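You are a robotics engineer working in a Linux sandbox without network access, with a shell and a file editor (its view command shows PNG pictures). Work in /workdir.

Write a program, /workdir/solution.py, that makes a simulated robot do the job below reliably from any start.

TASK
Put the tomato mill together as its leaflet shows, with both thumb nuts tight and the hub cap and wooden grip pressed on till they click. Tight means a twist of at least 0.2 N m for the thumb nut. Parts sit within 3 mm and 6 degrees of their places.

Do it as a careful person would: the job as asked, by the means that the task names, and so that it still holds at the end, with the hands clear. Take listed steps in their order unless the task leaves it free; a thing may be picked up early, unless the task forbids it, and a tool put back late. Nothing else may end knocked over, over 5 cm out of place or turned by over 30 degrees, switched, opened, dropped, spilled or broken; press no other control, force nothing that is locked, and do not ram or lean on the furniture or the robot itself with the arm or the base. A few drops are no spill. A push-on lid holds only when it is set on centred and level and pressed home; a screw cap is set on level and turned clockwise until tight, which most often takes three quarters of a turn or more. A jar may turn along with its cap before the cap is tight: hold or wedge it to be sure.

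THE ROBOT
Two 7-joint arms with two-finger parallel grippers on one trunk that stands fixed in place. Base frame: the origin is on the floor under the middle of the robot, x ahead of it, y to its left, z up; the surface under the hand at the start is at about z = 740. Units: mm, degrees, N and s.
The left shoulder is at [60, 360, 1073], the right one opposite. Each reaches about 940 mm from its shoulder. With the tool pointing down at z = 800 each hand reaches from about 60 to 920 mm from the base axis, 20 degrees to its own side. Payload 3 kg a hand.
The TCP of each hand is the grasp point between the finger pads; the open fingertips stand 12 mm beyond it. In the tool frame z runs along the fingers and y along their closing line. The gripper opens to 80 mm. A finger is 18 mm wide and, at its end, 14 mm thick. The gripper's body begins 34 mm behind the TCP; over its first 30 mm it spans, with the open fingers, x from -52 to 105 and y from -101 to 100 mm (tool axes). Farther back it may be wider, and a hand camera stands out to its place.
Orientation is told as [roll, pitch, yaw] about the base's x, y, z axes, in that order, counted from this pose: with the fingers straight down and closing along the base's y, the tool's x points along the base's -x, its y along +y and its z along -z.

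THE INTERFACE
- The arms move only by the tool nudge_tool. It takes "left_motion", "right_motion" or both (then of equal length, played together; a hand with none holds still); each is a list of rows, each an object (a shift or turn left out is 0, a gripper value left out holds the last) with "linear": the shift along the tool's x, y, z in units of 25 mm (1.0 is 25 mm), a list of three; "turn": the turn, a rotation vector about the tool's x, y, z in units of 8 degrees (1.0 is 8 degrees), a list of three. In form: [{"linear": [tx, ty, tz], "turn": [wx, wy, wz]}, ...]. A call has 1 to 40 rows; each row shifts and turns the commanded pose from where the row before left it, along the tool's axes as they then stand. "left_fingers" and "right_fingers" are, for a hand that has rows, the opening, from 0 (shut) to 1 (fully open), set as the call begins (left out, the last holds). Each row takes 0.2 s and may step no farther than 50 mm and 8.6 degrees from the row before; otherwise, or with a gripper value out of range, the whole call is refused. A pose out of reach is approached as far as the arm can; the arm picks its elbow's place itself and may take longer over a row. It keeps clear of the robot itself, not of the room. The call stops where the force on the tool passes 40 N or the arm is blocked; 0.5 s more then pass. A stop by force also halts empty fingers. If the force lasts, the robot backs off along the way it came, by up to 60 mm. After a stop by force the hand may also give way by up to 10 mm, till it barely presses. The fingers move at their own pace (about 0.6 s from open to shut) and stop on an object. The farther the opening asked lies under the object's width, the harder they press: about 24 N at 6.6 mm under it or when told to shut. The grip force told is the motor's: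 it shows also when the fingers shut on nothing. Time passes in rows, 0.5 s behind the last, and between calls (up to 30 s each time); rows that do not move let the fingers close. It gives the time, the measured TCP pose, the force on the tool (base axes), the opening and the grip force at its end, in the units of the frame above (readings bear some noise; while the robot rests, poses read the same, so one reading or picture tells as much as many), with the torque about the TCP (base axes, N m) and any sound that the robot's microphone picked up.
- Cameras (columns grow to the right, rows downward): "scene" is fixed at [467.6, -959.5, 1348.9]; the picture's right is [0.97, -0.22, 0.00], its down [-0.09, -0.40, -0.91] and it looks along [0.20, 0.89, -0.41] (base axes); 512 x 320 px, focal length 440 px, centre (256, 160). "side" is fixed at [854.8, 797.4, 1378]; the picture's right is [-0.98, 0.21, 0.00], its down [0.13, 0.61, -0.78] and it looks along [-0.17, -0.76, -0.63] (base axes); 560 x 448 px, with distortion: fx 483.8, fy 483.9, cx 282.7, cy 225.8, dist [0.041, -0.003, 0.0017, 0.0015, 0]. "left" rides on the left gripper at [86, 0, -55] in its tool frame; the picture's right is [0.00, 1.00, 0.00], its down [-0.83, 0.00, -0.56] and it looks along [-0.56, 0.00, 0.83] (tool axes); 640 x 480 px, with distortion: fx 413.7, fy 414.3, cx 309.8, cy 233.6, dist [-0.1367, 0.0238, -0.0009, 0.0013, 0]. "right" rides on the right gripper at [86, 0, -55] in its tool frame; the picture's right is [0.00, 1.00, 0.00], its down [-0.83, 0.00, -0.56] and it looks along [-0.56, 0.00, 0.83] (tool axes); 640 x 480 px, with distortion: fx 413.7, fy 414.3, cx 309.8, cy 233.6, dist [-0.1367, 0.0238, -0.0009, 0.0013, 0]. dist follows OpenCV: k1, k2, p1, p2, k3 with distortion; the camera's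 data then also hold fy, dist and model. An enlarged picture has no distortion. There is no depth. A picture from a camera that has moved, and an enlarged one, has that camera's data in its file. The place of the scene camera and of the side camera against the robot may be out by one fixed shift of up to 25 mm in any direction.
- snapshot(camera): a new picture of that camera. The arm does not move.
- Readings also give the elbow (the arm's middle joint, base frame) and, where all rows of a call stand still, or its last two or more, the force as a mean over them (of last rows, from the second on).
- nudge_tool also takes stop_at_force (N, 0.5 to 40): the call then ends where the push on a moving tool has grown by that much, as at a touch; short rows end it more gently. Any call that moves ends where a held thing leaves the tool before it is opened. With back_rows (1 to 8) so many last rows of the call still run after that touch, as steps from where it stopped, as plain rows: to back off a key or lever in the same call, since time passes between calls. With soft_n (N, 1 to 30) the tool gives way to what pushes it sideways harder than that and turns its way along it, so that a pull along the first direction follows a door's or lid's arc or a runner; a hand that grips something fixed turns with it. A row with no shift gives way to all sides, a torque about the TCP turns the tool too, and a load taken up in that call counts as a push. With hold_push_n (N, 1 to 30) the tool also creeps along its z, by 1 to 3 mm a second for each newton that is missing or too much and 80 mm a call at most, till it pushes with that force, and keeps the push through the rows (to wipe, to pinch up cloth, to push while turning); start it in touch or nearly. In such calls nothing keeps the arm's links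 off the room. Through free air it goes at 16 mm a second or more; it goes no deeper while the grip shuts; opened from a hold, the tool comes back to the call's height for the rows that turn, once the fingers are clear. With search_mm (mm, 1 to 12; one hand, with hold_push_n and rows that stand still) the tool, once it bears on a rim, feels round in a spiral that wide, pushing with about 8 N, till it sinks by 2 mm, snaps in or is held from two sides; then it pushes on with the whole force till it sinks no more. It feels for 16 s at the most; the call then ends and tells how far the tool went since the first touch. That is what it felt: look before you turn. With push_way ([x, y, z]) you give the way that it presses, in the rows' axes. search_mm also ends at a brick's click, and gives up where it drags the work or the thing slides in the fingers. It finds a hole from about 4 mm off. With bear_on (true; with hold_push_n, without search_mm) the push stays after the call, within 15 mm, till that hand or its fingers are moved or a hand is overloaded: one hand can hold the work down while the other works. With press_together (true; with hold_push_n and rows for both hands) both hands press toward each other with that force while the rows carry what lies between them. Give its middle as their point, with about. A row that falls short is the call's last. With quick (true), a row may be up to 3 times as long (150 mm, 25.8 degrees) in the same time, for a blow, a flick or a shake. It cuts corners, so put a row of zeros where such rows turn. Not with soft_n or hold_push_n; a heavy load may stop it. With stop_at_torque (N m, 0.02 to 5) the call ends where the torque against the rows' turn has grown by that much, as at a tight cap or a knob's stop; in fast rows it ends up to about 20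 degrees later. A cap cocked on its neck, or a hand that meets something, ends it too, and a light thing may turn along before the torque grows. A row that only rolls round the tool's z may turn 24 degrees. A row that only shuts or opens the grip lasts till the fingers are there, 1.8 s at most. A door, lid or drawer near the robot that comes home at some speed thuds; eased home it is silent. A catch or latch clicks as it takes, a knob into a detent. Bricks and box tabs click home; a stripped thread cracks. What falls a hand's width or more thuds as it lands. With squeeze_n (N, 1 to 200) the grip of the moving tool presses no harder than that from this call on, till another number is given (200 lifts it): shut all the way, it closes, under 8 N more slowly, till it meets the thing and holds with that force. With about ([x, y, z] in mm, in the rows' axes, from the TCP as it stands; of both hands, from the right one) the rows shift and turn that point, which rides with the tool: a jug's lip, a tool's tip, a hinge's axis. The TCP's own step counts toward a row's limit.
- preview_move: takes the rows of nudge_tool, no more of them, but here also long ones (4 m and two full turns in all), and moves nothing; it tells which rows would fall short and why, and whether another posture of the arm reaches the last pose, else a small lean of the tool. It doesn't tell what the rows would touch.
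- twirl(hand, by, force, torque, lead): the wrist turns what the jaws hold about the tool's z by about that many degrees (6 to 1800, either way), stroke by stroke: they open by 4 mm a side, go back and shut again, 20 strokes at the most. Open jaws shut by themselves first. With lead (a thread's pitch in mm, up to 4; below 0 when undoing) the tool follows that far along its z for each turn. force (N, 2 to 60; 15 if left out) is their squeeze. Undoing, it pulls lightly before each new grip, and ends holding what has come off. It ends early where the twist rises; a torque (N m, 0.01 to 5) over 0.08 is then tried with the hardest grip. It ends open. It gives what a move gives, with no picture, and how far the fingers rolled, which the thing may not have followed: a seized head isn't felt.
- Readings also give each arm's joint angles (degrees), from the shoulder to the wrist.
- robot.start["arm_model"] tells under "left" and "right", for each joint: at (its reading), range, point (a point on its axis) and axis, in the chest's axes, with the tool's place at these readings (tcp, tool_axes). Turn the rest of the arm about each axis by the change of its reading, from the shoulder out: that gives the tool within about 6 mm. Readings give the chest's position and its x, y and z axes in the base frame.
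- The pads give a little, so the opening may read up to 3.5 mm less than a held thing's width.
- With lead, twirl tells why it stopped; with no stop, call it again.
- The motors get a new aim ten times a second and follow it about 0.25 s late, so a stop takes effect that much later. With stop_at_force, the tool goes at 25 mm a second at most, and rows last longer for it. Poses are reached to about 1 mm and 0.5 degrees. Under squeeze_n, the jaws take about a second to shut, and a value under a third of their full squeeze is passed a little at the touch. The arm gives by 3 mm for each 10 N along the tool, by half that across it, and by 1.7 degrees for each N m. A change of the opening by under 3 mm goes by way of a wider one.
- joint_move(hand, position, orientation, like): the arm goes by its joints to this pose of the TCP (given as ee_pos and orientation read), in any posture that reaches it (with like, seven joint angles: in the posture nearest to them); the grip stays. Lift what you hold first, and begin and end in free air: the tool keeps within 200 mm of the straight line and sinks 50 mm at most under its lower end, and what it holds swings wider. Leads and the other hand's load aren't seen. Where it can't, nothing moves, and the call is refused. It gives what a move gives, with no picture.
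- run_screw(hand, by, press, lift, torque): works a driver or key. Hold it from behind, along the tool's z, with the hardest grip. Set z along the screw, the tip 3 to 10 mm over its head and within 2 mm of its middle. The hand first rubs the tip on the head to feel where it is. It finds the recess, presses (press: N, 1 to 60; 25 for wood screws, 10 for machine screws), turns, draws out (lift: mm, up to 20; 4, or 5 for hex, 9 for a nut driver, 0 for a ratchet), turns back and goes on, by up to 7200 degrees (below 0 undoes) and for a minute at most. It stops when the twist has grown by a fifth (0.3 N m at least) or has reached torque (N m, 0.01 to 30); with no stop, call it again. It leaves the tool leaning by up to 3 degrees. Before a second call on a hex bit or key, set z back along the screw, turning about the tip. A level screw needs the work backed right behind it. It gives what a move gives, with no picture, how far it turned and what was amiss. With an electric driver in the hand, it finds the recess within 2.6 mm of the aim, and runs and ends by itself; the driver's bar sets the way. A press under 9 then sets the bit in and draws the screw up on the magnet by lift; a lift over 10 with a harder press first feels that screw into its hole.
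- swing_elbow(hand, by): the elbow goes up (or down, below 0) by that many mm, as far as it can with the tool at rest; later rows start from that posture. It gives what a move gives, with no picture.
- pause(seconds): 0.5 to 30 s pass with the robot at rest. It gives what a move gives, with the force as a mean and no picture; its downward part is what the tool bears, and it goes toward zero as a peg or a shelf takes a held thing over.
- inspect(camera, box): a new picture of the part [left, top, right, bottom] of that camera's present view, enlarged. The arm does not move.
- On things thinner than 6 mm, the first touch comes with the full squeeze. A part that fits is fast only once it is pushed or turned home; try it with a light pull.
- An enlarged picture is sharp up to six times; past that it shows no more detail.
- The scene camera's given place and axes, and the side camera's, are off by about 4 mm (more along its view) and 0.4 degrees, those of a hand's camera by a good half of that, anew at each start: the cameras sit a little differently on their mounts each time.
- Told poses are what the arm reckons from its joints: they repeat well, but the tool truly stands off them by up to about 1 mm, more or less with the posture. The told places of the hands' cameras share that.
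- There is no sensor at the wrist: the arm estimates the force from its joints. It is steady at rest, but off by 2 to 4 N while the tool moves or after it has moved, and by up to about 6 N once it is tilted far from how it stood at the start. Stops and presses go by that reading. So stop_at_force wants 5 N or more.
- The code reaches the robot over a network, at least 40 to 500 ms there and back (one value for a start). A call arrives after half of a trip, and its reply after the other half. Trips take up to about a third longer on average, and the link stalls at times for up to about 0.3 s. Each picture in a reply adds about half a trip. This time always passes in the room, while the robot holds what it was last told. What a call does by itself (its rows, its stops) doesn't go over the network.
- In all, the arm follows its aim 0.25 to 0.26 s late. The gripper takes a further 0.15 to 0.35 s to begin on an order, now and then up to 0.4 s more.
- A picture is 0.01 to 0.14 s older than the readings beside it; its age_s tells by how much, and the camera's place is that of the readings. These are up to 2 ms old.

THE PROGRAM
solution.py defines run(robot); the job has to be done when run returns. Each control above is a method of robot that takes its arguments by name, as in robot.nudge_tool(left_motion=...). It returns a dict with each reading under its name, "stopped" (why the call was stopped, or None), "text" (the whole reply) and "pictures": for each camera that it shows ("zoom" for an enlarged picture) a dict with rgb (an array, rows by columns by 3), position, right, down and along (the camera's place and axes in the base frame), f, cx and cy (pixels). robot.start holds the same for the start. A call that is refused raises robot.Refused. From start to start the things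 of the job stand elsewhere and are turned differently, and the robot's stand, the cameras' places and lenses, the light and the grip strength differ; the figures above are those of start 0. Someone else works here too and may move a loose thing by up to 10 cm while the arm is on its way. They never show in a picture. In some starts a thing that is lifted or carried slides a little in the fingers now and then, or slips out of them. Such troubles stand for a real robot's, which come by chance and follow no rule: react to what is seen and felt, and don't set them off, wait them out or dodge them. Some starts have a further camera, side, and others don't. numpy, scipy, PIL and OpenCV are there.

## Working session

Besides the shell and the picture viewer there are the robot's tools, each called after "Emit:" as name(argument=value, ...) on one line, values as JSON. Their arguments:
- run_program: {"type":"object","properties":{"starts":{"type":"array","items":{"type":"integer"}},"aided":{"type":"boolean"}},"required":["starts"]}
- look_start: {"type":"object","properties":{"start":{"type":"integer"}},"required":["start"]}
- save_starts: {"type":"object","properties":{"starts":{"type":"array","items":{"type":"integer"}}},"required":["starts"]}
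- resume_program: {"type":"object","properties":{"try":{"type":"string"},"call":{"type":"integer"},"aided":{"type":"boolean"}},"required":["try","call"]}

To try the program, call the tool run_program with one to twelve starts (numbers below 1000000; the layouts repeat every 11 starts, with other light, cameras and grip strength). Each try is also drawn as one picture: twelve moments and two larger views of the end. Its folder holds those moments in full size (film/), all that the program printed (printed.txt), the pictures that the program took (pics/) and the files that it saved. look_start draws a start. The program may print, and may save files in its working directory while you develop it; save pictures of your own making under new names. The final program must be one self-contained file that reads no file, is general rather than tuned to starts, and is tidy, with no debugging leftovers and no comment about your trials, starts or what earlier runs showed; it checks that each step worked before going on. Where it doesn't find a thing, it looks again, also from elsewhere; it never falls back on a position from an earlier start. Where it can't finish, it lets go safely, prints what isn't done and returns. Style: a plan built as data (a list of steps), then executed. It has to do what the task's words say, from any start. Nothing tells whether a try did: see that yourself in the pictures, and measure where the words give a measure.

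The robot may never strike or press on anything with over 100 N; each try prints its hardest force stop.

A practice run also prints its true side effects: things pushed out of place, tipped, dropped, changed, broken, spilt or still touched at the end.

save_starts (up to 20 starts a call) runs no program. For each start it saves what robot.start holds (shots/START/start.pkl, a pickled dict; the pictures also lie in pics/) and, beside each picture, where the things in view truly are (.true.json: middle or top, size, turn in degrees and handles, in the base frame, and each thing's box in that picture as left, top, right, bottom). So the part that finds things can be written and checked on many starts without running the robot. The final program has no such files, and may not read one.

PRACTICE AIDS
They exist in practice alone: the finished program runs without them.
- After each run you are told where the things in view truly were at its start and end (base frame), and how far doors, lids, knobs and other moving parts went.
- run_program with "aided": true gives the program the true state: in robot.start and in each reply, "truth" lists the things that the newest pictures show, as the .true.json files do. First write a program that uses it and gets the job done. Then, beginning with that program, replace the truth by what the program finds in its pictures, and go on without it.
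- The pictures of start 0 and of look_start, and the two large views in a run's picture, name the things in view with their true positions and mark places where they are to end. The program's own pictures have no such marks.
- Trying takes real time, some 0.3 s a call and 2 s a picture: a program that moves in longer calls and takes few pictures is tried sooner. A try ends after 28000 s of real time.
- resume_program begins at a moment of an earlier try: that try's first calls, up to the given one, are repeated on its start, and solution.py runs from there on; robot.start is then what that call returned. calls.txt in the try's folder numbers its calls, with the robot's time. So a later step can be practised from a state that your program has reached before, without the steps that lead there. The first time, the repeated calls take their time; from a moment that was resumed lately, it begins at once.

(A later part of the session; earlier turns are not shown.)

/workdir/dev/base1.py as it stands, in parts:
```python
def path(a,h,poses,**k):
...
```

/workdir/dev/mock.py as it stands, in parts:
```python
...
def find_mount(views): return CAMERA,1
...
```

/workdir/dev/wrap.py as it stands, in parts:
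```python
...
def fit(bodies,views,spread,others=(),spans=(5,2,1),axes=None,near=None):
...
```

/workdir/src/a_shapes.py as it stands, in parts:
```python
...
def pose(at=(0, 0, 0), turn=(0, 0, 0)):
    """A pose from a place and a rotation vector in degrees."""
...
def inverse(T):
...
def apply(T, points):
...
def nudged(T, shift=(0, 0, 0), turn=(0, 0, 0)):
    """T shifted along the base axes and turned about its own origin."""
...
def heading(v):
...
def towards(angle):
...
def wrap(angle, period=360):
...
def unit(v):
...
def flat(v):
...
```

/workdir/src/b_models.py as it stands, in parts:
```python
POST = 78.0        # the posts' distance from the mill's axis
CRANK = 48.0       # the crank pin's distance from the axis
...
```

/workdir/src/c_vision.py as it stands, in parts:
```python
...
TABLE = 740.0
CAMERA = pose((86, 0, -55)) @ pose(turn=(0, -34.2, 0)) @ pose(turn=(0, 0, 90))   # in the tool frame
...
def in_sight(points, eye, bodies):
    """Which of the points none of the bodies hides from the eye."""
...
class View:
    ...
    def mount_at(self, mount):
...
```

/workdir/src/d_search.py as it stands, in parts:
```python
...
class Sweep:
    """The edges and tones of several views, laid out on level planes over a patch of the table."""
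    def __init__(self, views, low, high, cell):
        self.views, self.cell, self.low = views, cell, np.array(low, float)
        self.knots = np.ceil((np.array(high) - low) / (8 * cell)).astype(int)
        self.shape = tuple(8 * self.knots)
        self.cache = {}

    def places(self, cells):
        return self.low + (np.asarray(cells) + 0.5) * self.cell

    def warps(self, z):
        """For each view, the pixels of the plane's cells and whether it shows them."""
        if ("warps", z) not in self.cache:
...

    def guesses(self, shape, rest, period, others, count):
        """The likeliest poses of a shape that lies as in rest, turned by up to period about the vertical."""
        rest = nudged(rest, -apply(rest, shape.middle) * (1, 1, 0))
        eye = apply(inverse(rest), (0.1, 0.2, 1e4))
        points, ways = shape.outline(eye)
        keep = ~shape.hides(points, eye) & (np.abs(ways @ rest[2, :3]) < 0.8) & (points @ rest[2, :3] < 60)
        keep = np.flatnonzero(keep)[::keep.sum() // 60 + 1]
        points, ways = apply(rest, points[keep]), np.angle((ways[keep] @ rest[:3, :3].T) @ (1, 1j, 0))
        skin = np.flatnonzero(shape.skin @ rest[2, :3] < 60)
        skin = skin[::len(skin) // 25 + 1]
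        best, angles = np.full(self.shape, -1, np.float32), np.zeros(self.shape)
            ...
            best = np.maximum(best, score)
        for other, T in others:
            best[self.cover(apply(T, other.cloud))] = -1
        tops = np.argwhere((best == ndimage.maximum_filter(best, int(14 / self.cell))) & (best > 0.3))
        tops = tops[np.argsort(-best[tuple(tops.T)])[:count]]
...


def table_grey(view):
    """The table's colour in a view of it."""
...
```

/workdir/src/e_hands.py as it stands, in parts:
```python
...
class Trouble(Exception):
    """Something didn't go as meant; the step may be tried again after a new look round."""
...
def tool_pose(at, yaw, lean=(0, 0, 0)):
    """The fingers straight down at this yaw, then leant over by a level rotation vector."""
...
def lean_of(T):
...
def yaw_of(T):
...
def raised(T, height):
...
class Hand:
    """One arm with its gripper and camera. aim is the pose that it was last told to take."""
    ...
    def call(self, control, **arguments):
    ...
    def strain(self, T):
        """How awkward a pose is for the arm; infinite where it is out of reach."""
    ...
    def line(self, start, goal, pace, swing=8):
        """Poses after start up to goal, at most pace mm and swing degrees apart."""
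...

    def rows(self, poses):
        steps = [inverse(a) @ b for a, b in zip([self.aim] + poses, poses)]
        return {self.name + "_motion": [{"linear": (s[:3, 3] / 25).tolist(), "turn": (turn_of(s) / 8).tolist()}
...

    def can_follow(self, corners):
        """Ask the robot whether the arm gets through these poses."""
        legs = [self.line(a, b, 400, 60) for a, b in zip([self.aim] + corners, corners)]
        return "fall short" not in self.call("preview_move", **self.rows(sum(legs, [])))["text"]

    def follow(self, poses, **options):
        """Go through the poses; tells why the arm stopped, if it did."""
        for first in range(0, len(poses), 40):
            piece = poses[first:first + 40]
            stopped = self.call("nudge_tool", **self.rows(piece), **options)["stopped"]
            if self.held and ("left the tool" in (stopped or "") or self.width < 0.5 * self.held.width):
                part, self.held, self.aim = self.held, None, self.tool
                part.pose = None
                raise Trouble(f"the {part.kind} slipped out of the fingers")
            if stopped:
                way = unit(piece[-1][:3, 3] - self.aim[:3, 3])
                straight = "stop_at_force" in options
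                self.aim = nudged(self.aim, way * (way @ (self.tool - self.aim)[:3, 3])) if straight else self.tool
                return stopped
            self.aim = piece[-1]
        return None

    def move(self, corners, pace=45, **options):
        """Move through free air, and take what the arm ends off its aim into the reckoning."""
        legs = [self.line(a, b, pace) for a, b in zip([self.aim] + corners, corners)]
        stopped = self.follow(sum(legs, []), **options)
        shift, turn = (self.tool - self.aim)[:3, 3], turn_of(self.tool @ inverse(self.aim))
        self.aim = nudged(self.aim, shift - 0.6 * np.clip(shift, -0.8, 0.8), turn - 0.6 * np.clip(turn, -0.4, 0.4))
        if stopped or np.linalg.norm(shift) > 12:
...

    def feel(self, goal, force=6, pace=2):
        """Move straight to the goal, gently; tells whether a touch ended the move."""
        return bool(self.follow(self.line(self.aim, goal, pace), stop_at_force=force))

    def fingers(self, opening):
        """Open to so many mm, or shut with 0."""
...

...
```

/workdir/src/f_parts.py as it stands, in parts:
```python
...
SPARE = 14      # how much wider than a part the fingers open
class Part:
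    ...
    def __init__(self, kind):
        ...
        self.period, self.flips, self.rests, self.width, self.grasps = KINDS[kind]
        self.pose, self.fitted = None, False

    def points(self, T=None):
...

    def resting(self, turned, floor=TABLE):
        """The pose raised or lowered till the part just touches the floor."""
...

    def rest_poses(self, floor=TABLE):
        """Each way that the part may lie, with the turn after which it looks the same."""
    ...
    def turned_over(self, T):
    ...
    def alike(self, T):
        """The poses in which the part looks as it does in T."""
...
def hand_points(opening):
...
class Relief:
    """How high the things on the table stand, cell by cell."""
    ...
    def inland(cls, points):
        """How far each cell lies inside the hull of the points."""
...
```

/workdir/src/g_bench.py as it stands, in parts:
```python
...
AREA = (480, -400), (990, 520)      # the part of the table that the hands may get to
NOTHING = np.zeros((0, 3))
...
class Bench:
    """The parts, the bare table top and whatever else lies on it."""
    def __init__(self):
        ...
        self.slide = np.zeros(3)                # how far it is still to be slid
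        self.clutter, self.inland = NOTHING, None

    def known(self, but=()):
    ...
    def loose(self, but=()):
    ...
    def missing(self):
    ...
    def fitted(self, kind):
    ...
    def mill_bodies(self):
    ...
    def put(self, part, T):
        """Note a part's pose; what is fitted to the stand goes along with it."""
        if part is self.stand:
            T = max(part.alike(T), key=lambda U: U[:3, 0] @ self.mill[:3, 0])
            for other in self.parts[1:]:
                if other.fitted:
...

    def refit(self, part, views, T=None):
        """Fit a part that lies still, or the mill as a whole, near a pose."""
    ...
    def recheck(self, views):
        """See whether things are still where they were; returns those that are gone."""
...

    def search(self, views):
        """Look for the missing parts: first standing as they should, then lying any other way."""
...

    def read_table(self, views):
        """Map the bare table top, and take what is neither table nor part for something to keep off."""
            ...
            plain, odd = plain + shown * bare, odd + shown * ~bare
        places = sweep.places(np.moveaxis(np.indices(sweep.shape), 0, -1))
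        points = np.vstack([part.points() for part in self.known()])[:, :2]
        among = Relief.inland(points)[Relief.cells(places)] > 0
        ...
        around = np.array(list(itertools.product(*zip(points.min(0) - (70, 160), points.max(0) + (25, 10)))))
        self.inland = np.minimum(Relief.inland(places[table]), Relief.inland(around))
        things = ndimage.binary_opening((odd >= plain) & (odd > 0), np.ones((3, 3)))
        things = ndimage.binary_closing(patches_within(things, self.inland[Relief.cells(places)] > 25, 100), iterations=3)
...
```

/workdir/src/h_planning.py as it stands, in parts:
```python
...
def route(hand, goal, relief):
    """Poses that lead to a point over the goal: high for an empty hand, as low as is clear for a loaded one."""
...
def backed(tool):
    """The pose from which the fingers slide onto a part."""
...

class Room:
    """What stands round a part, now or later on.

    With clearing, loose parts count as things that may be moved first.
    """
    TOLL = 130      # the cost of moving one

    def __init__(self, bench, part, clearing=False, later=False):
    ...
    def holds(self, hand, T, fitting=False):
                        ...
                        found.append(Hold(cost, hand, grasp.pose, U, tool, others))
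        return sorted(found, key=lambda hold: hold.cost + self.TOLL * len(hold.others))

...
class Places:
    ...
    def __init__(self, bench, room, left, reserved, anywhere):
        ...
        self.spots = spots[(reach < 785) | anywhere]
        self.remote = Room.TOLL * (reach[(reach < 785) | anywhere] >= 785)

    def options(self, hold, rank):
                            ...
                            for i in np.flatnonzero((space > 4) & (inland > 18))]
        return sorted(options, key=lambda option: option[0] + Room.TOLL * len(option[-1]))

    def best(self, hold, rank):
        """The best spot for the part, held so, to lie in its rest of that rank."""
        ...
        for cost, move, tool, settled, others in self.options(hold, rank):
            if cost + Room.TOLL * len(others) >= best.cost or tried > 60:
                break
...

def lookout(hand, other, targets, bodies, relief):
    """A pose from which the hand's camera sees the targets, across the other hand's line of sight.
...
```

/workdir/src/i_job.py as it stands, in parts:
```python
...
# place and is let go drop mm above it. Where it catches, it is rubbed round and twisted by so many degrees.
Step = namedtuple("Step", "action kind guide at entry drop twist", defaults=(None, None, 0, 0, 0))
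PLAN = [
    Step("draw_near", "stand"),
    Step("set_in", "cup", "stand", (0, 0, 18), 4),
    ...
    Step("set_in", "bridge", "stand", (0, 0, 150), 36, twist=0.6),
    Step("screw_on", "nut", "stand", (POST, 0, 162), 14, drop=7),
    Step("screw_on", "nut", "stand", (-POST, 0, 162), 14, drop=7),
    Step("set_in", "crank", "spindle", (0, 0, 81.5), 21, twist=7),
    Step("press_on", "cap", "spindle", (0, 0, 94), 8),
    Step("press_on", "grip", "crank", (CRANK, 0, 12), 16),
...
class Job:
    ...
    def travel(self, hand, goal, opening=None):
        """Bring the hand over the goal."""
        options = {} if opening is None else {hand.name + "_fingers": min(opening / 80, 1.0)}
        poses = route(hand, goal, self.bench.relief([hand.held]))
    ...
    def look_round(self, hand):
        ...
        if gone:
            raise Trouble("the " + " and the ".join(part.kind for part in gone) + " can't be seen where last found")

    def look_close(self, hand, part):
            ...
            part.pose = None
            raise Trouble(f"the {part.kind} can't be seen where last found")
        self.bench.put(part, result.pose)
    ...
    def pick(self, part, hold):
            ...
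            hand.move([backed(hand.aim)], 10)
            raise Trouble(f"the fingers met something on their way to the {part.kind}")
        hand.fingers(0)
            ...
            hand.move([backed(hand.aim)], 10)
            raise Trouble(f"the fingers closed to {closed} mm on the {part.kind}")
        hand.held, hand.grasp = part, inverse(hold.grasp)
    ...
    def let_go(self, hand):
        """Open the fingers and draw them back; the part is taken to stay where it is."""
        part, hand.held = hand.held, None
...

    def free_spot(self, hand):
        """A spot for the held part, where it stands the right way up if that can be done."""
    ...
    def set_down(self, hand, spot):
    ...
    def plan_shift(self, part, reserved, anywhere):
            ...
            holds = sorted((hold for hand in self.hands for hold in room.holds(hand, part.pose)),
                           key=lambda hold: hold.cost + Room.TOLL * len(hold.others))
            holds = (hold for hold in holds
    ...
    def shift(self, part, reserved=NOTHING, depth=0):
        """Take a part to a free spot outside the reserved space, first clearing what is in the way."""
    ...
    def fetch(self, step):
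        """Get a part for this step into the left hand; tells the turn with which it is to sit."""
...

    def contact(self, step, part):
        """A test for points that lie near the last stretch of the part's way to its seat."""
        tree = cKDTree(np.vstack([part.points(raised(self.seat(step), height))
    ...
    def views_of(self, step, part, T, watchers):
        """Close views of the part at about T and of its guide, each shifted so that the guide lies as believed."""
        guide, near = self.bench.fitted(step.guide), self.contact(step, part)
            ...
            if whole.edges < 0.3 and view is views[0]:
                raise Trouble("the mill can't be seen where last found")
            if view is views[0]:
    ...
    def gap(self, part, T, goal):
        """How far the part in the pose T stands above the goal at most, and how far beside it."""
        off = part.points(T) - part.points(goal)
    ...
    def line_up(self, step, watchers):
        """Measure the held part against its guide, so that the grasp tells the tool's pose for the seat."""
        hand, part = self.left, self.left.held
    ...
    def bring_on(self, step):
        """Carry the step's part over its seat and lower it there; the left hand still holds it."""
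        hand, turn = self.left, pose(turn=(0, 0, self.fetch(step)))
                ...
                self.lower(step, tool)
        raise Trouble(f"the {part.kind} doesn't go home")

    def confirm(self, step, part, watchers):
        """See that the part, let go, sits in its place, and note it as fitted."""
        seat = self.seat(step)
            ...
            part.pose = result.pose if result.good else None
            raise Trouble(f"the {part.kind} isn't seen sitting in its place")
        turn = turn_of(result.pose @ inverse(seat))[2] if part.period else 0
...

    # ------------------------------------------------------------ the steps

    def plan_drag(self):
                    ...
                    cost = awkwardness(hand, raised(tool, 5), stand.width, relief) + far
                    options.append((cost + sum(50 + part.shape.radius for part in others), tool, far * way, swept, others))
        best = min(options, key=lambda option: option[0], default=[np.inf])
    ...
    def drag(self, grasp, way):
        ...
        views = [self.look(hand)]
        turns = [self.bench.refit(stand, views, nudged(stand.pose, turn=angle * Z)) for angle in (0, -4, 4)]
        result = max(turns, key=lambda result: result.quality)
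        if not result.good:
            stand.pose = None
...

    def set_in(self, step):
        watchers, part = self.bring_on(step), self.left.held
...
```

```bash
cd /workdir && cp -r src /tmp/src_018 && python3 - <<'E'
import re
def sub(path,a,b,n=1):
    s=open(path).read(); assert s.count(a)>=1,(path,a); 
    if n: assert s.count(a)==n,(path,a,s.count(a))
    open(path,'w').write(s.replace(a,b))
# ---- hands
p='src/e_hands.py'
s=open(p).read(); i=s.index('    def follow('); j=s.index('    def move(')
s=s[:i]+'''    def follow(self, poses, **options):
        """Go through the poses; tells why the arm stopped, if it did."""
        while poses:
            piece, poses = poses[:40], poses[40:]
            stopped = self.call("nudge_tool", **self.rows(piece), **options)["stopped"]
            emptied = "left the tool" in (stopped or "")
            if self.held and (emptied or self.width < 0.5 * self.held.width):
                part, self.held, self.aim = self.held, None, self.tool
                part.pose = None
                raise Trouble(f"the {part.kind} slipped out of the fingers")
            if emptied:     # late news of a slip that is already known
                self.aim = self.tool
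                poses = piece[np.argmin([np.linalg.norm(T - self.aim) for T in piece]):] + poses
            elif stopped:
                way = unit(piece[-1][:3, 3] - self.aim[:3, 3])
                straight = "stop_at_force" in options
                self.aim = nudged(self.aim, way * (way @ (self.tool - self.aim)[:3, 3])) if straight else self.tool
                return stopped
            else:
                self.aim = piece[-1]
        return None

'''+s[j:]
open(p,'w').write(s)
sub(p,'''    def rows(self, poses):
        steps =''','''    def path(self, corners, pace, swing=8):
        return [T for a, b in zip([self.aim] + corners, corners) for T in self.line(a, b, pace, swing)]

    def rows(self, poses):
        steps =''')
sub(p,'''        legs = [self.line(a, b, 400, 60) for a, b in zip([self.aim] + corners, corners)]
        return "fall short" not in self.call("preview_move", **self.rows(sum(legs, [])))["text"]''',
'''        return "fall short" not in self.call("preview_move", **self.rows(self.path(corners, 400, 60)))["text"]''')
sub(p,'''        legs = [self.line(a, b, pace) for a, b in zip([self.aim] + corners, corners)]
        stopped = self.follow(sum(legs, []), **options)''','''        stopped = self.follow(self.path(corners, pace), **options)''')
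sub(p,'''        return bool(self.follow(self.line(self.aim, goal, pace), stop_at_force=force))''','''        return bool(self.follow(self.path([goal], pace), stop_at_force=force))''')
sub(p,'''    def fingers(self, opening):''','''    def rub(self, middle, radius, twist):
        """Go once round a small level circle, twisting to and fro."""
        self.follow([nudged(middle, radius * towards(angle), Z * twist * np.sin(np.radians(2 * angle)))
                     for angle in range(0, 360, 24)] + [middle] * 2)

    def fingers(self, opening):''')
# ---- parts
p='src/f_parts.py'
sub(p,'''        self.pose, self.fitted = None, False
''','''        self.pose, self.fitted, self.clicked = None, False, False
        self.decoys = []        # places where it was looked for in vain
''')
sub(p,'''    def resting(self, turned''','''    def lose(self, T):
        """Note that the part isn't in the pose T, where it was thought to be."""
        self.pose = None
        self.decoys.append(apply(T, self.shape.middle))

    def resting(self, turned''')
# ---- search
p='src/d_search.py'
sub(p,'''    def guesses(self, shape, rest, period, others, count):
        """The likeliest poses of a shape that lies as in rest, turned by up to period about the vertical."""''',
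'''    def guesses(self, shape, rest, period, allowed, count):
        """The likeliest poses, over the allowed cells, of a shape that lies as in rest, turned by up to period."""''')
sub(p,'''        for other, T in others:
            best[self.cover(apply(T, other.cloud))] = -1
        tops = np.argwhere((best == ndimage.maximum_filter(best, int(14 / self.cell))) & (best > 0.3))''',
'''        best[~allowed] = -1
        tops = np.argwhere((best == ndimage.maximum_filter(best, int(14 / self.cell))) & (best > 0.25))''')
sub(p,'''        self.cache = {}

    def places(self, cells):
        return self.low + (np.asarray(cells) + 0.5) * self.cell
''','''        self.cache = {}

    def places(self, cells=None):
        """Where these cells lie, or all of them."""
        cells = np.moveaxis(np.indices(self.shape), 0, -1) if cells is None else np.asarray(cells)
        return self.low + (cells + 0.5) * self.cell
''')
# ---- bench
p='src/g_bench.py'
sub(p,'''        self.clutter, self.inland = NOTHING, None
''','''        self.clutter, self.table, self.inland, self.mapped = NOTHING, None, None, False
''')
sub(p,'''            T = max(part.alike(T), key=lambda U: U[:3, 0] @ self.mill[:3, 0])
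''','''            yaw = heading(self.mill[:3, 0])
            T = pose((*T[:2, 3], TABLE), (0, 0, yaw + wrap(heading(T[:3, 0]) - yaw, 180)))
''')
s=open(p).read(); i=s.index('    def search('); j=s.index('    def read_table(')
s=s[:i]+'''    def sightings(self, part, sweeps, rests):
        """Fits of the part, lying in one of these rests, wherever the views suggest it: the likeliest first."""
        large = part.shape.radius > 70
        sweep = sweeps[large]
        allowed = np.ones(sweep.shape, bool) if self.table is None else self.table[Relief.cells(sweep.places())] > 16
        for other in self.known():
            allowed &= ~sweep.cover(other.points())
        found = []
        for rest, period in rests:
            for score, T in sweep.guesses(part.shape, rest, period, allowed, 3 if large else 6):
                result = self.refit(part, sweep.views, T)
                vain = sum(flat(place - apply(T, part.shape.middle)) < 15 for place in part.decoys)
                found += [(result.quality + 0.3 * score - 0.3 * vain, score, result)] * int(result.shown > 0.2)
        return sorted(found, key=lambda sighting: -sighting[0])

    def turned_best(self, part, views, T):
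        """The best fit at any turn about the vertical; only its faint ears tell how a bowl is turned."""
        angles = range(0, 180, 7) if part.kind == "bowl" else [0]
        return max((self.refit(part, views, nudged(T, turn=angle * Z)) for angle in angles), key=lambda result: result.quality)

    def search(self, sweeps):
        """Note the missing parts that plainly stand upright on the table."""
        for part in self.missing():
            for _, score, result in self.sightings(part, sweeps, part.rest_poses()[:1]):
                if part.pose is None and result.quality > 0.42 and result.shown > 0.3 and score > 0.5:
                    self.put(part, self.turned_best(part, sweeps[0].views, result.pose).pose)

'''+s[j:]
open(p,'w').write(s)
sub(p,'''        places = sweep.places(np.moveaxis(np.indices(sweep.shape), 0, -1))
''','''        places = sweep.places()
''')
sub(p,'''        self.inland = np.minimum(Relief.inland(places[table]), Relief.inland(around))
''','''        self.table, self.mapped = Relief.inland(places[table]), not self.missing()
        self.inland = np.minimum(self.table, Relief.inland(around))
''')
# ---- planning
p='src/h_planning.py'
sub(p,'''class Room:
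    """What stands round a part, now or later on.

    With clearing, loose parts count as things that may be moved first.
    """
    TOLL = 130      # the cost of moving one
''','''def toll(parts):
    """The cost of moving these parts out of the way."""
    return sum(100 + 2 * part.shape.radius for part in parts)


class Room:
    """What stands round a part, now or later on.

    With clearing, loose parts count as things that may be moved first.
    """
''')
s=open(p).read()
s=s.replace('self.TOLL * len(hold.others)','toll(hold.others)').replace('Room.TOLL * len(option[-1])','toll(option[-1])').replace('Room.TOLL * len(others)','toll(others)').replace('self.remote = Room.TOLL * (','self.remote = toll([self.part]) * (')
i=s.index('def lookout(')
s=s[:i]+'''def lookouts(hand, other, targets, bodies, relief, beside):
    """Poses from which the hand's camera sees the targets, the best first.

    Each target is a set of points with the bodies, besides the given ones, that may hide them.
    With beside, the view is a low one, across the other hand's line of sight.
    """
    focus = np.mean([points.mean(0) for points, _ in targets], 0)
    straight, across = heading(focus - hand.shoulder), heading(focus - apply(other.tool, CAMERA[:3, 3]))
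    crowd = cKDTree(apply(other.tool, hand_points(other.width)))
    asides, dips = (range(-12, 70, 12), (16, 27, 38)) if beside else (range(-100, 101, 20), (42, 56))
    options = []
    for aside, dip, distance in itertools.product(asides, dips, (270, 350)):
        level = towards(straight + aside)
        eye = focus - distance * (level * np.cos(np.radians(dip)) - Z * np.sin(np.radians(dip)))
        tool = tool_pose((0, 0, 0), straight + aside, np.cross(level, Z) * (56 - dip))
        tool = nudged(tool, eye - apply(tool, CAMERA[:3, 3]))
        body = apply(tool, hand_points(80)[::3])
        if hand.strain(tool) < 15 and relief.gap(body, 24) > 20 and crowd.query(body, distance_upper_bound=60)[0].min() > 55:
            shown = min(in_sight(points, eye, bodies + more).mean() for points, more in targets)
            angle = abs(np.sin(np.radians(straight + aside - across))) if beside else 1 - abs(aside) / 1000
            options.append(((0.05 + shown) * angle / np.sqrt(distance), tool))
    return [tool for _, tool in sorted(options, key=lambda option: -option[0])]
'''
open(p,'w').write(s)
E
cat > /tmp/head.py <<'E'


# ---------------------------------------------------------------- the job

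# A part goes on its guide, at a place in the guide's frame. It first meets the mill entry mm above that
# place and is let go drop mm above it. A long part halts on its way down, to be seen on both posts.
# Where a part catches, it is rubbed round and twisted by so many degrees.
Fitting = namedtuple("Fitting", "action kind guide at entry drop halt twist", defaults=(0, 0, 0))
# A part that can turn is set straight by pinching it where it belongs: at this place in the stand's
# frame, along a line at this angle to the posts' line, where it is so wide.
Pinch = namedtuple("Pinch", "action kind at line width")
Slide = namedtuple("Slide", "action kind")
PLAN = [
    Slide("draw_near", "stand"),
    Fitting("set_in", "cup", "stand", (0, 0, 18), entry=4),
    Fitting("set_in", "bowl", "stand", (0, 0, 78), entry=53, halt=43, twist=0.6),
    Fitting("set_in", "sieve", "bowl", (0, 0, 3), entry=20),
    Fitting("set_in", "spindle", "sieve", (0, 0, 3), entry=28),
    Fitting("set_in", "sleeve", "stand", (POST, 0, 128), entry=48),
    Fitting("set_in", "sleeve", "stand", (-POST, 0, 128), entry=48),
    Fitting("set_in", "spring", "spindle", (0, 0, 24), entry=78, drop=9),
    Fitting("set_in", "bridge", "stand", (0, 0, 150), entry=36, halt=18, twist=0.6),
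    Fitting("screw_on", "nut", "stand", (POST, 0, 162), entry=14, drop=7),
    Fitting("screw_on", "nut", "stand", (-POST, 0, 162), entry=14, drop=7),
    Pinch("true_up", "spindle", (0, 0, 179), line=120, width=10.2),
    Fitting("set_in", "crank", "spindle", (0, 0, 81.5), entry=21, twist=7),
    Fitting("press_on", "cap", "spindle", (0, 0, 94), entry=8),
    Fitting("press_on", "grip", "crank", (CRANK, 0, 12), entry=16),
    Pinch("true_up", "crank", (CRANK, 0, 207), line=90, width=24.5),
]
TRIES = 8           # for each step
TIGHT = 0.3         # N m, with a margin for the wrist's rough reading
PITCH = 1.25        # of the posts' thread
# Where the hands look from: over the near half of the table, and then down on its far half.
SURVEYS = [[(side, tool_pose((640, y, 1040), 0, (0, 8, 0))) for side, y in ((0, 300), (0, 130), (1, -20), (1, -190))],
           [(side, tool_pose((x, y, 1030), yaw, (0, -30, 0)))
            for side, x, y, yaw in ((0, 810, 340, -175), (0, 790, 130, -180), (1, 760, 0, 190), (1, 790, -200, 180))]]


def few(points, count=40):
    return points[::len(points) // count + 1]


def best_fit(results):
    return max(results, key=lambda result: result.quality)


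class Job:
    def __init__(self, robot):
        readings = dict(robot.start)
        self.hands = self.left, self.right = [Hand(robot, name, readings) for name in ("left", "right")]
        self.bench, self.troubles = Bench(), (Trouble, robot.Refused)

    # ------------------------------------------------------------ moving and looking

    def other(self, hand):
        return self.right if hand is self.left else self.left

    def travel(self, hand, goal, opening=None):
        """Bring the hand over the goal."""
        options = {} if opening is None else {hand.name + "_fingers": min(opening / 80, 1.0)}
        poses = route(hand, goal, self.bench.relief([hand.held]))
        if options and hand.aim[2, 3] < poses[0][2, 3] - 20:
            hand.move(poses[:1])
        hand.move(poses, 25 if hand.held else 45, **options)

    def park(self, hand):
        if np.linalg.norm((hand.aim - hand.home)[:3, 3]) > 30:
            self.travel(hand, hand.home, 80)

    def take_lookout(self, hand, targets, bodies, beside=False):
        """Bring an empty hand to where it sees the targets; tells whether it could."""
        relief = self.bench.relief([self.other(hand).held])
        for tool in lookouts(hand, self.other(hand), targets, bodies, relief, beside)[:6]:
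            poses = route(hand, tool, relief)
            if hand.can_follow(poses[:-1:3] + [poses[-1], tool]):
                self.travel(hand, tool, 80)
                hand.move([tool])
                return True
        return False

    def look(self, hand, points=None):
        view = hand.look(points)
        view.blockers = self.other(hand).bodies()
        return view

    def look_round(self, hand):
        gone = self.bench.recheck([self.look(hand)])
        if gone:
            raise Trouble("the " + " and the ".join(part.kind for part in gone) + " can't be seen where last found")

    def look_close(self, hand, part):
        result = self.bench.refit(part, [self.look(hand, part.points())])
        if not result.good and (result.quality < 0.3 or flat((result.pose - part.pose)[:3, 3]) > 3):
            part.lose(part.pose)
            raise Trouble(f"the {part.kind} can't be seen where last found")
        self.bench.put(part, result.pose)

    def see_held(self, hand, view):
        """Find how the part sits in the fingers; it may have slid down or swung in them."""
        part = hand.held
        sag = 1.5 if part.width < 6 else 0.6
        spread = (1, sag * 0.6, 3, sag, 2.5, 1.5 if part.period else 0)

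        def fit_after(slid, swung):
            T = raised(hand.tool @ pose(turn=swung * Y) @ hand.grasp, -slid)
            result = fit([(part.shape, T)], [view], spread, self.bench.bodies([part]), (4, 1.5, 1), hand.tool)
            return result._replace(edges=result.edges - 0.006 * (slid + abs(swung)))

        result = best_fit(fit_after(slid, 0) for slid in (0, 5, 10))
        if result.quality < 0.45:
            result = best_fit([result] + [fit_after(slid, swung) for slid in (0, 5) for swung in (-18, -12, -6, 6, 12, 18)])
        if result.quality > 0.3:
            hand.grasp = inverse(hand.tool) @ result.pose
        return result.quality > 0.25

    # ------------------------------------------------------------ finding the parts

    def calibrate(self, hand, views):
        hand.grey = np.mean([table_grey(view) for view in views], 0)
        mount, found = find_mount(views)
        hand.mount = mount if found > 0.65 else CAMERA
        for view in views:
            view.grey = hand.grey
            view.mount_at(hand.mount)

    def survey(self, step):
        """Look the table over from above; look closer, and again from elsewhere, while a part is missing."""
        bench, views = self.bench, []
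        for stops in SURVEYS:
            for side, goal in stops:
                hand = self.hands[side]
                self.park(self.other(hand))
                self.travel(hand, goal, 80)
                views.append(self.look(hand))
            for hand in self.hands:
                if hand.grey is None:
                    self.calibrate(hand, [view for view in views if view.hand == hand.name])
            bench.recheck(views)
            sweeps = [Sweep(views, *AREA, cell) for cell in (1.5, 3)]
            if bench.table is None:
                bench.search(sweeps)
            if bench.table is None and len(bench.known()) > 5:
                bench.read_table(views[:4])
            for part in bench.missing():
                self.track_down(part, sweeps, step)
            if not bench.missing():
                break
        if not bench.mapped and len(bench.known()) > 5:
            bench.read_table(views[:4])

    def track_down(self, part, sweeps, step):
        """Take a close look at the places where a missing part may be, its guide among them."""
        sightings = self.bench.sightings(part, sweeps, part.rest_poses())
        looks = [(merit, functools.partial(self.seek_on_table, part, result.pose))
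                 for merit, _, result in sightings[:3] if merit > 0.3]
        if part.kind == step.kind and isinstance(step, Fitting) and self.bench.stand.pose is not None:
            looks.append((0.65, functools.partial(self.seek_on_guide, part, step)))
        for _, seek in sorted(looks, key=lambda look: -look[0]):
            if part.pose is None:
                seek()

    def seek_on_table(self, part, T):
        points = part.points(T)
        for hand in sorted(self.hands, key=lambda hand: flat(T[:3, 3] - hand.shoulder)):
            self.park(self.other(hand))
            if self.take_lookout(hand, [(few(points), [])], self.bench.bodies()):
                result = self.bench.turned_best(part, [self.look(hand, np.vstack([points - 8, points + 8]))], T)
                return self.bench.put(part, result.pose) if result.good else part.lose(T)

    def seek_on_guide(self, part, step):
        self.park(self.right)
        if self.take_lookout(self.left, [(few(part.points(self.seat(step))), [])], self.bench.mill_bodies()):
            views, _ = self.views_of(step, part, raised(self.seat(step), step.entry / 2), [self.left])
            angles = range(0, part.period, 10) if part.period in (120, 360) else [0]
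            result = best_fit(self.fit_on_guide(step, part, views, angle) for angle in angles)
            crown = result.pose[2, 3] + 0.6 * part.shape.high[2]
            top = fit([(part.shape, result.pose)], views, [0.5] * 6, self.bench.mill_bodies(), (1.5, 1),
                      near=lambda points: points[:, 2] > crown)
            if result.good and top.good:
                part.pose = result.pose

    # ------------------------------------------------------------ picking up and putting down

    def pick(self, part, hold):
        hand, part.pose = hold.hand, hold.start
        self.park(self.other(hand))
        self.travel(hand, raised(backed(hold.tool), 27), part.width + SPARE)
        self.look_round(hand)
        hand.move([raised(backed(part.pose @ hold.grasp), 27)])
        self.look_close(hand, part)
        tool = part.pose @ hold.grasp
        hand.move([raised(backed(tool), 27), raised(backed(tool), 8)], 12)
        hand.feel(backed(tool), 9, 5) or hand.feel(tool, 9, 5)
        if np.linalg.norm((hand.aim - tool)[:3, 3]) > 2.5:
            hand.move([backed(hand.aim)], 10)
            raise Trouble(f"the fingers met something on their way to the {part.kind}")
        hand.fingers(0)
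        if abs((closed := hand.width) - part.width) > 3:
            hand.fingers(part.width + SPARE)
            hand.move([backed(hand.aim)], 10)
            part.lose(part.pose)
            raise Trouble(f"the fingers closed to {closed} mm on the {part.kind}")
        hand.held, hand.grasp = part, inverse(hold.grasp)
        if not self.lift(hand):
            self.let_go(hand)
            raise Trouble(f"the {part.kind} is stuck")
        self.see_held(hand, self.look(hand, part.points(hand.tool @ hand.grasp)))

    def lift(self, hand):
        """Lift the held part off the table, or ease it off the mill; tells whether it came free."""
        points = hand.held.points(hand.tool @ hand.grasp)
        rise = max(-Relief(self.bench.mill_points()).gap(points, 2), 0) + 14
        top = raised(hand.aim, rise)
        for _ in range(3):
            if not hand.feel(top, 14, 4):
                return True
            hand.rub(raised(hand.aim, 1), 1.2, 1)
        return False

    def let_go(self, hand):
        """Open the fingers and draw them back; the part is taken to stay where it is."""
        part, hand.held = hand.held, None
        part.pose = hand.tool @ hand.grasp
        hand.fingers(part.width + SPARE)
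        hand.move([backed(hand.aim), raised(backed(hand.aim), 27)], 10)

E
cat > /tmp/tail.py <<'E'
    def contact(self, step, part):
        """A test for points that lie near the last stretch of the part's way to its seat."""
        tree = cKDTree(np.vstack([part.points(raised(self.seat(step), height))
                                  for height in np.linspace(step.drop, step.entry, 4)]))
        return lambda points: tree.query(points, distance_upper_bound=22)[0] < 22

    def watch(self, step, part):
        """Send the right hand to where it sees the part and its guide from the side; tells the hands that see them."""
        guide, held = self.bench.fitted(step.guide), (part.shape, self.left.tool @ self.left.grasp)
        spots = guide.points()[self.contact(step, part)(guide.points())]
        targets = [(few(spots[spots[:, 2] > spots[:, 2].max() - 25]), [held]),
                   (few(part.points(held[1])), [(guide.shape, guide.pose)])]
        bodies = self.bench.bodies(self.bench.loose() + [guide]) + self.left.bodies()
        try:
            if self.take_lookout(self.right, targets, bodies, beside=True):
                return self.hands
        except self.troubles:
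            self.park(self.right)
        return [self.left]

    def views_of(self, step, part, T, watchers):
        """Close views of the part at about T and of its guide, each shifted so that the guide lies as believed."""
        bench, guide = self.bench, self.bench.fitted(step.guide)
        points = np.vstack([part.points(T), guide.points()[self.contact(step, part)(guide.points())]])
        points = np.vstack([points + 12 * way for way in (X, -X, Y, -Y, Z, -2 * Z)])
        views = [self.look(hand, points) for hand in watchers]
        if self.left.held:
            if not self.see_held(self.left, views[0]):
                raise Trouble(f"the {part.kind} can't be made out between the fingers")
            T = self.left.tool @ self.left.grasp
        cover, kept = [(part.shape, T)], []
        rest = lambda: bench.bodies(bench.loose() + [guide])
        for view in views:
            first = view is views[0]
            whole = fit([(guide.shape, guide.pose)] + rest(), [view], (2.5, 2.5, 0.3 if first else 2, 0, 0, 0.4),
                        cover, (7, 2.5, 1.2))
            if whole.edges < 0.28:
                if first:
                    raise Trouble("the mill can't be seen where last found")
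                continue
            if first:
                bench.put(bench.stand, whole.pose @ inverse(guide.pose) @ bench.mill)
                if guide is not bench.stand:
                    self.refit_rider(guide, view, cover)
            else:
                view.shift(guide.pose @ inverse(whole.pose))
            close = fit([(guide.shape, guide.pose)], [view], (1, 1, 0.7, 0, 0, 0.3), cover + rest(), (2.5, 1, 0.7),
                        near=self.contact(step, part))
            if close.edges > 0.35:
                view.shift(guide.pose @ inverse(close.pose))
            kept.append(view)
        return kept, T

    def refit_rider(self, part, view, cover=()):
        """Follow a fitted part within the play that it has on the mill."""
        others = self.bench.bodies(self.bench.loose() + [part]) + list(cover)
        result = fit([(part.shape, part.pose)], [view], (1, 1, 0.3, 0, 0, 5 if part.period else 0), others, (4, 1.5, 1))
        if result.good:
            part.pose = level_with(part.pose, result.pose)
        return result.good

    def gap(self, part, T, goal):
        """How far the part in the pose T stands above the goal at most, and how far beside it."""
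        off = part.points(T) - part.points(goal)
        beside = np.linalg.norm(off[:, :2], axis=1).max() if part.period else flat((T - goal)[:3, 3])
        return off[:, 2].max(), beside

    def line_up(self, step, watchers):
        """Measure the held part against its guide, so that the grasp tells the tool's pose for the seat."""
        hand, part, others = self.left, self.left.held, self.bench.mill_bodies
        views, T = self.views_of(step, part, hand.tool @ hand.grasp, watchers)
        spread = (1.5, 1.5, 2, 0.4 if part.shape.radius < 30 else 1, 1.2, 1 if part.period else 0)
        result = fit([(part.shape, T)], views, spread, others(), (3, 1.2, 0.8), hand.tool)
        T = result.pose if result.good else T
        if part.kind == "bowl":     # its round body drowns out its ears
            ears = fit([(part.shape, T)], views, (0.4, 0.4, 0.4, 0.3, 0.3, 4), others(), (7, 2, 1), T,
                       lambda points: np.linalg.norm((points - T[:3, 3])[:, :2], axis=1) > 65)
            T = ears.pose if ears.good else T
        return inverse(hand.tool) @ T

    def lower(self, step, goal):
        """Lower the tool to the goal, rubbing the part free where it catches; tells whether it got there."""
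        hand, rubs, last = self.left, 0, np.inf
        for _ in range(3 if step.halt else 8):
            hand.feel(raised(goal, 0 if step.kind == "spring" else -2.5))
            short = hand.tool[2, 3] - goal[2, 3]
            rubs, last = rubs + 1 if last - short < 2 else 0, short
            if short < (3.5 if step.action == "press_on" else 1.8) or "snap" in hand.heard:
                return True
            if rubs > 1:
                break
            hand.rub(raised(goal, short - 2.5), 1.5 + 0.6 * rubs, step.twist)
        return False

    def bring_on(self, step):
        """Carry the step's part over its seat and lower it there; the left hand still holds it."""
        hand, turn = self.left, pose(turn=(0, 0, self.fetch(step)))
        part, hover, hand.heard = hand.held, step.entry - step.drop + 7, ""
        goal = lambda: raised(self.seat(step) @ turn, step.drop)
        over = raised(goal(), hover + 6) @ inverse(hand.grasp)
        self.travel(hand, over)
        hand.move([over], 12)
        watchers = self.watch(step, part) if part.shape.radius > 55 else [hand]
        for attempt in range(6):
            grasp = self.line_up(step, watchers)
            above, beside = self.gap(part, hand.tool @ grasp, goal())
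            if -4 < above < (4.5 if step.action == "press_on" else 2) and beside < 2.7 or "snap" in hand.heard:
                return watchers
            tool = goal() @ inverse(grasp)
            if attempt == 5 or np.linalg.norm(lean_of(tool) - lean_of(over)) > 12 or hand.strain(tool) == np.inf:
                break
            height = hover if attempt == 3 else min(above + 3, hover)
            if attempt:
                hand.feel(raised(hand.aim, max(tool[2, 3] + height - hand.aim[2, 3], 1)), 12)
                hand.aim = hand.tool
            hand.move([raised(tool, height)], 4)
            if attempt == 0:
                hand.move([raised(tool, height - 3)], 2)
            halt = step.halt if height > step.halt + 7 else 0
            if not self.lower(step, raised(tool, halt)) and len(watchers) == 1:
                watchers = self.watch(step, part)
        raise Trouble(f"the {part.kind} doesn't go home")

    def fit_on_guide(self, step, part, views, angle):
        """The best fit of the part, so turned, at its seat or caught anywhere above it."""
        spread, seat = (1.5, 1.5, 2, 1.5, 1.5, 4 if part.period else 0), self.seat(step) @ pose(turn=angle * Z)
        results = [fit([(part.shape, raised(seat, height))], views, spread, self.bench.mill_bodies(), (3.5, 1.2, 0.8))
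                   for height in range(0, step.entry + 5, 5)]
        return max(results, key=lambda result: result.quality + 0.08 * (result is results[0]))

    def sits(self, step, part, T, slack=0):
        """Whether the part, in the pose T, is at the step's seat or at most slack mm above."""
        seat = self.seat(step) if part.period == 0 else nudged(self.seat(step), turn=self.turn_from_seat(step, T) * Z)
        T = part.turned_over(T) if part.flips and T[2, 2] < 0 else T
        T = T if part.period else T @ pose(turn=-self.turn_from_seat(step, T) * Z)
        above, beside = self.gap(part, T, seat)
        return -4 < above < slack + (6 if part.kind == "spring" else 2.8) and beside < 3.5       # coils look alike

    def turn_from_seat(self, step, T):
        return heading(T[:3, 0]) - heading(self.seat(step)[:3, 0])

    def lying_on(self, step, slack=0):
        """The loose part that is already at this step's seat, if there is one."""
        return next((part for part in self.bench.loose()
                     if part.kind == step.kind and self.sits(step, part, part.pose, slack)), None)

    def confirm(self, step, part, watchers):
        """See that the part, let go, sits in its place, and note it as fitted."""
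        angle = self.turn_from_seat(step, part.pose) if part.period else 0
        part.pose = None
        views, _ = self.views_of(step, part, self.seat(step) @ pose(turn=angle * Z), watchers)
        result = self.fit_on_guide(step, part, views, angle)
        if result.quality < 0.25 or not self.sits(step, part, result.pose):
            raise Trouble(f"the {part.kind} isn't seen sitting in its place")
        turn = wrap(self.turn_from_seat(step, result.pose), part.period) if part.period else 0
        part.pose = nudged(self.seat(step), (result.pose - self.seat(step))[:3, 3] * (1, 1, 0), turn * Z)
        part.fitted = True

    def over_seat(self, step, part):
        """Bring the open left hand over a part that is on the mill; tells the hands that see it."""
        self.park(self.right)
        tool = tool_pose(self.seat(step)[:3, 3] + (part.shape.high[2] + 45) * Z, -40)
        self.travel(self.left, tool, part.width + SPARE)
        self.left.move([tool])
        return [self.left]

E
cat > /tmp/steps.py <<'E'
    def set_in(self, step):
        if part := self.lying_on(step):
            watchers = self.over_seat(step, part)
        else:
            watchers, part = self.bring_on(step), self.left.held
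            self.let_go(self.left)
        self.confirm(step, part, watchers)

    def press_on(self, step):
        hand = self.left
        if (part := self.lying_on(step)) and part.clicked:
            return self.confirm(step, part, self.over_seat(step, part))
        watchers, part = self.bring_on(step), hand.held
        for force in (12, 20, 30):
            if "snap" not in hand.heard:
                hand.feel(raised(hand.aim, -12), force, 1.5)
        part.clicked = "snap" in hand.heard or hand.feel(raised(self.seat(step) @ inverse(hand.grasp), 5), 36)
        if not part.clicked:
            raise Trouble(f"the {part.kind} doesn't click")
        self.let_go(hand)
        self.confirm(step, part, watchers)

    def screw_on(self, step):
        hand = self.left
        if part := self.lying_on(step, step.drop):
            self.over_seat(step, part)
            self.views_of(step, part, part.pose, [hand])
        else:
            self.bring_on(step)
            part, hand.held = hand.held, None
            part.pose = hand.tool @ hand.grasp
            hand.fingers(part.width + 8)
            self.park(self.right)
        seat, yaw, height = self.seat(step)[:3, 3], yaw_of(hand.aim), part.pose[2, 3]
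        for _ in range(6):
            hand.move([tool_pose((*seat[:2], max(height, seat[2]) + 15), yaw)], 4)
            reply = hand.call("twirl", hand=hand.name, by=1800, force=15, torque=TIGHT, lead=PITCH)
            hand.aim, yaw = hand.tool, yaw_of(hand.tool)
            height -= PITCH * reply["fingers rolled"] / 360
            if (reply["stopped"] or height < seat[2] - 1.5) and self.holds_twist(part, seat + 15 * Z):
                break
        else:
            hand.move([raised(hand.aim, 45)], 10)
            part.pose = None
            raise Trouble("the nut doesn't get tight")
        hand.move([raised(hand.aim, 45)], 10)
        self.confirm(step, part, [hand])

    def holds_twist(self, part, at):
        """Twist a nut clockwise with the hardest grip; tells whether it resists as a tight one does."""
        hand = self.left
        hand.move([tool_pose(at, 20)], 4)
        hand.fingers(0)
        gripped = abs(hand.width - part.width) < 3
        resists = gripped and hand.follow([nudged(hand.aim, turn=-angle * Z) for angle in range(4, 80, 4)],
                                          stop_at_torque=TIGHT)
        hand.fingers(part.width + SPARE)
        return "torque" in (resists or "")

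    def true_up(self, step):
        hand, part, mill = self.left, self.bench.fitted(step.kind), self.bench.mill
        tool = tool_pose(apply(mill, step.at), heading(mill[:3, 0]) + step.line - 90)
        self.park(self.right)
        self.travel(hand, raised(tool, 45), step.width + SPARE + 6)
        hand.move([raised(tool, 45)])
        if abs(self.askew(part)) < 2:
            return
        tool = nudged(tool, apply(self.bench.mill, step.at) - tool[:3, 3])
        hand.move([raised(tool, 30)], 8)
        if not hand.feel(tool, 8, 3):
            hand.fingers(0)
            if abs(hand.width - step.width) < 2:
                self.bench.straighten(part)
            hand.fingers(step.width + SPARE)
        hand.move([raised(tool, 45)], 10)
        if abs(self.askew(part)) > 3.5:
            raise Trouble(f"the {part.kind} doesn't stay straight")

    def askew(self, part):
        """By how many degrees a part on the mill is seen to be turned from where it belongs."""
        view = self.look(self.left, part.points())
        result = self.bench.refit(self.bench.stand, [view])
        if result.edges < 0.28:
            raise Trouble("the mill can't be seen where last found")
        self.bench.put(self.bench.stand, result.pose)
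        self.refit_rider(part, view)
        return wrap(heading(part.pose[:3, 0]) - heading(self.bench.mill[:3, 0]), part.period)

    # ------------------------------------------------------------ carrying the plan out

    def clear_hands(self):
        """Put what the hands hold on the table; a part that is stuck on the mill is left there."""
        if not self.right.held:
            self.park(self.right)
        for hand in self.hands:
            if hand.held and self.lift(hand):
                self.park(self.other(hand))
                self.set_down(hand, self.free_spot(hand))
            elif hand.held:
                self.let_go(hand)

    def carry_out(self, step):
        """Do a step, taking stock anew after each trouble; tells whether it got done."""
        for attempt in range(TRIES):
            try:
                if attempt or self.bench.table is None:
                    self.clear_hands()
                    self.survey(step)
                if self.bench.stand.pose is None or self.bench.table is None:
                    raise Trouble("the stand can't be found")
                getattr(self, step.action)(step)
                return True
            except self.troubles as trouble:
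                print(f"{step.kind}: {trouble}")
        return False

    def finish(self):
        """Leave the hands empty and clear of the table."""
        for action in (self.clear_hands, lambda: self.park(self.right), lambda: self.park(self.left)):
            try:
                action()
            except self.troubles as trouble:
                print(trouble)


def run(robot):
    job = Job(robot)
    undone = list(itertools.dropwhile(job.carry_out, PLAN))
    job.finish()
    print("Not done: " + ", ".join(step.kind for step in undone) if undone else "The mill is put together.")
E
python3 - <<'E'
s=open('/workdir/src/i_job.py').read()
mid=s[s.index('    def free_spot('):s.index('    def contact(')].replace('Room.TOLL * len(hold.others)','toll(hold.others)')
drag=s[s.index('    # ------------------------------------------------------------ the steps'):s.index('    def set_in(')]
drag=drag.replace('''        turns = [self.bench.refit(stand, views, nudged(stand.pose, turn=angle * Z)) for angle in (0, -4, 4)]
        result = max(turns, key=lambda result: result.quality)
''','''        result = best_fit(self.bench.refit(stand, views, nudged(stand.pose, turn=angle * Z)) for angle in (0, -4, 4))
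''').replace('sum(50 + part.shape.radius for part in others)','toll(others) / 2')
open('/workdir/src/i_job.py','w').write(open('/tmp/head.py').read()+mid+open('/tmp/tail.py').read()+drag+open('/tmp/steps.py').read())
E
```

```text
(no output)
```

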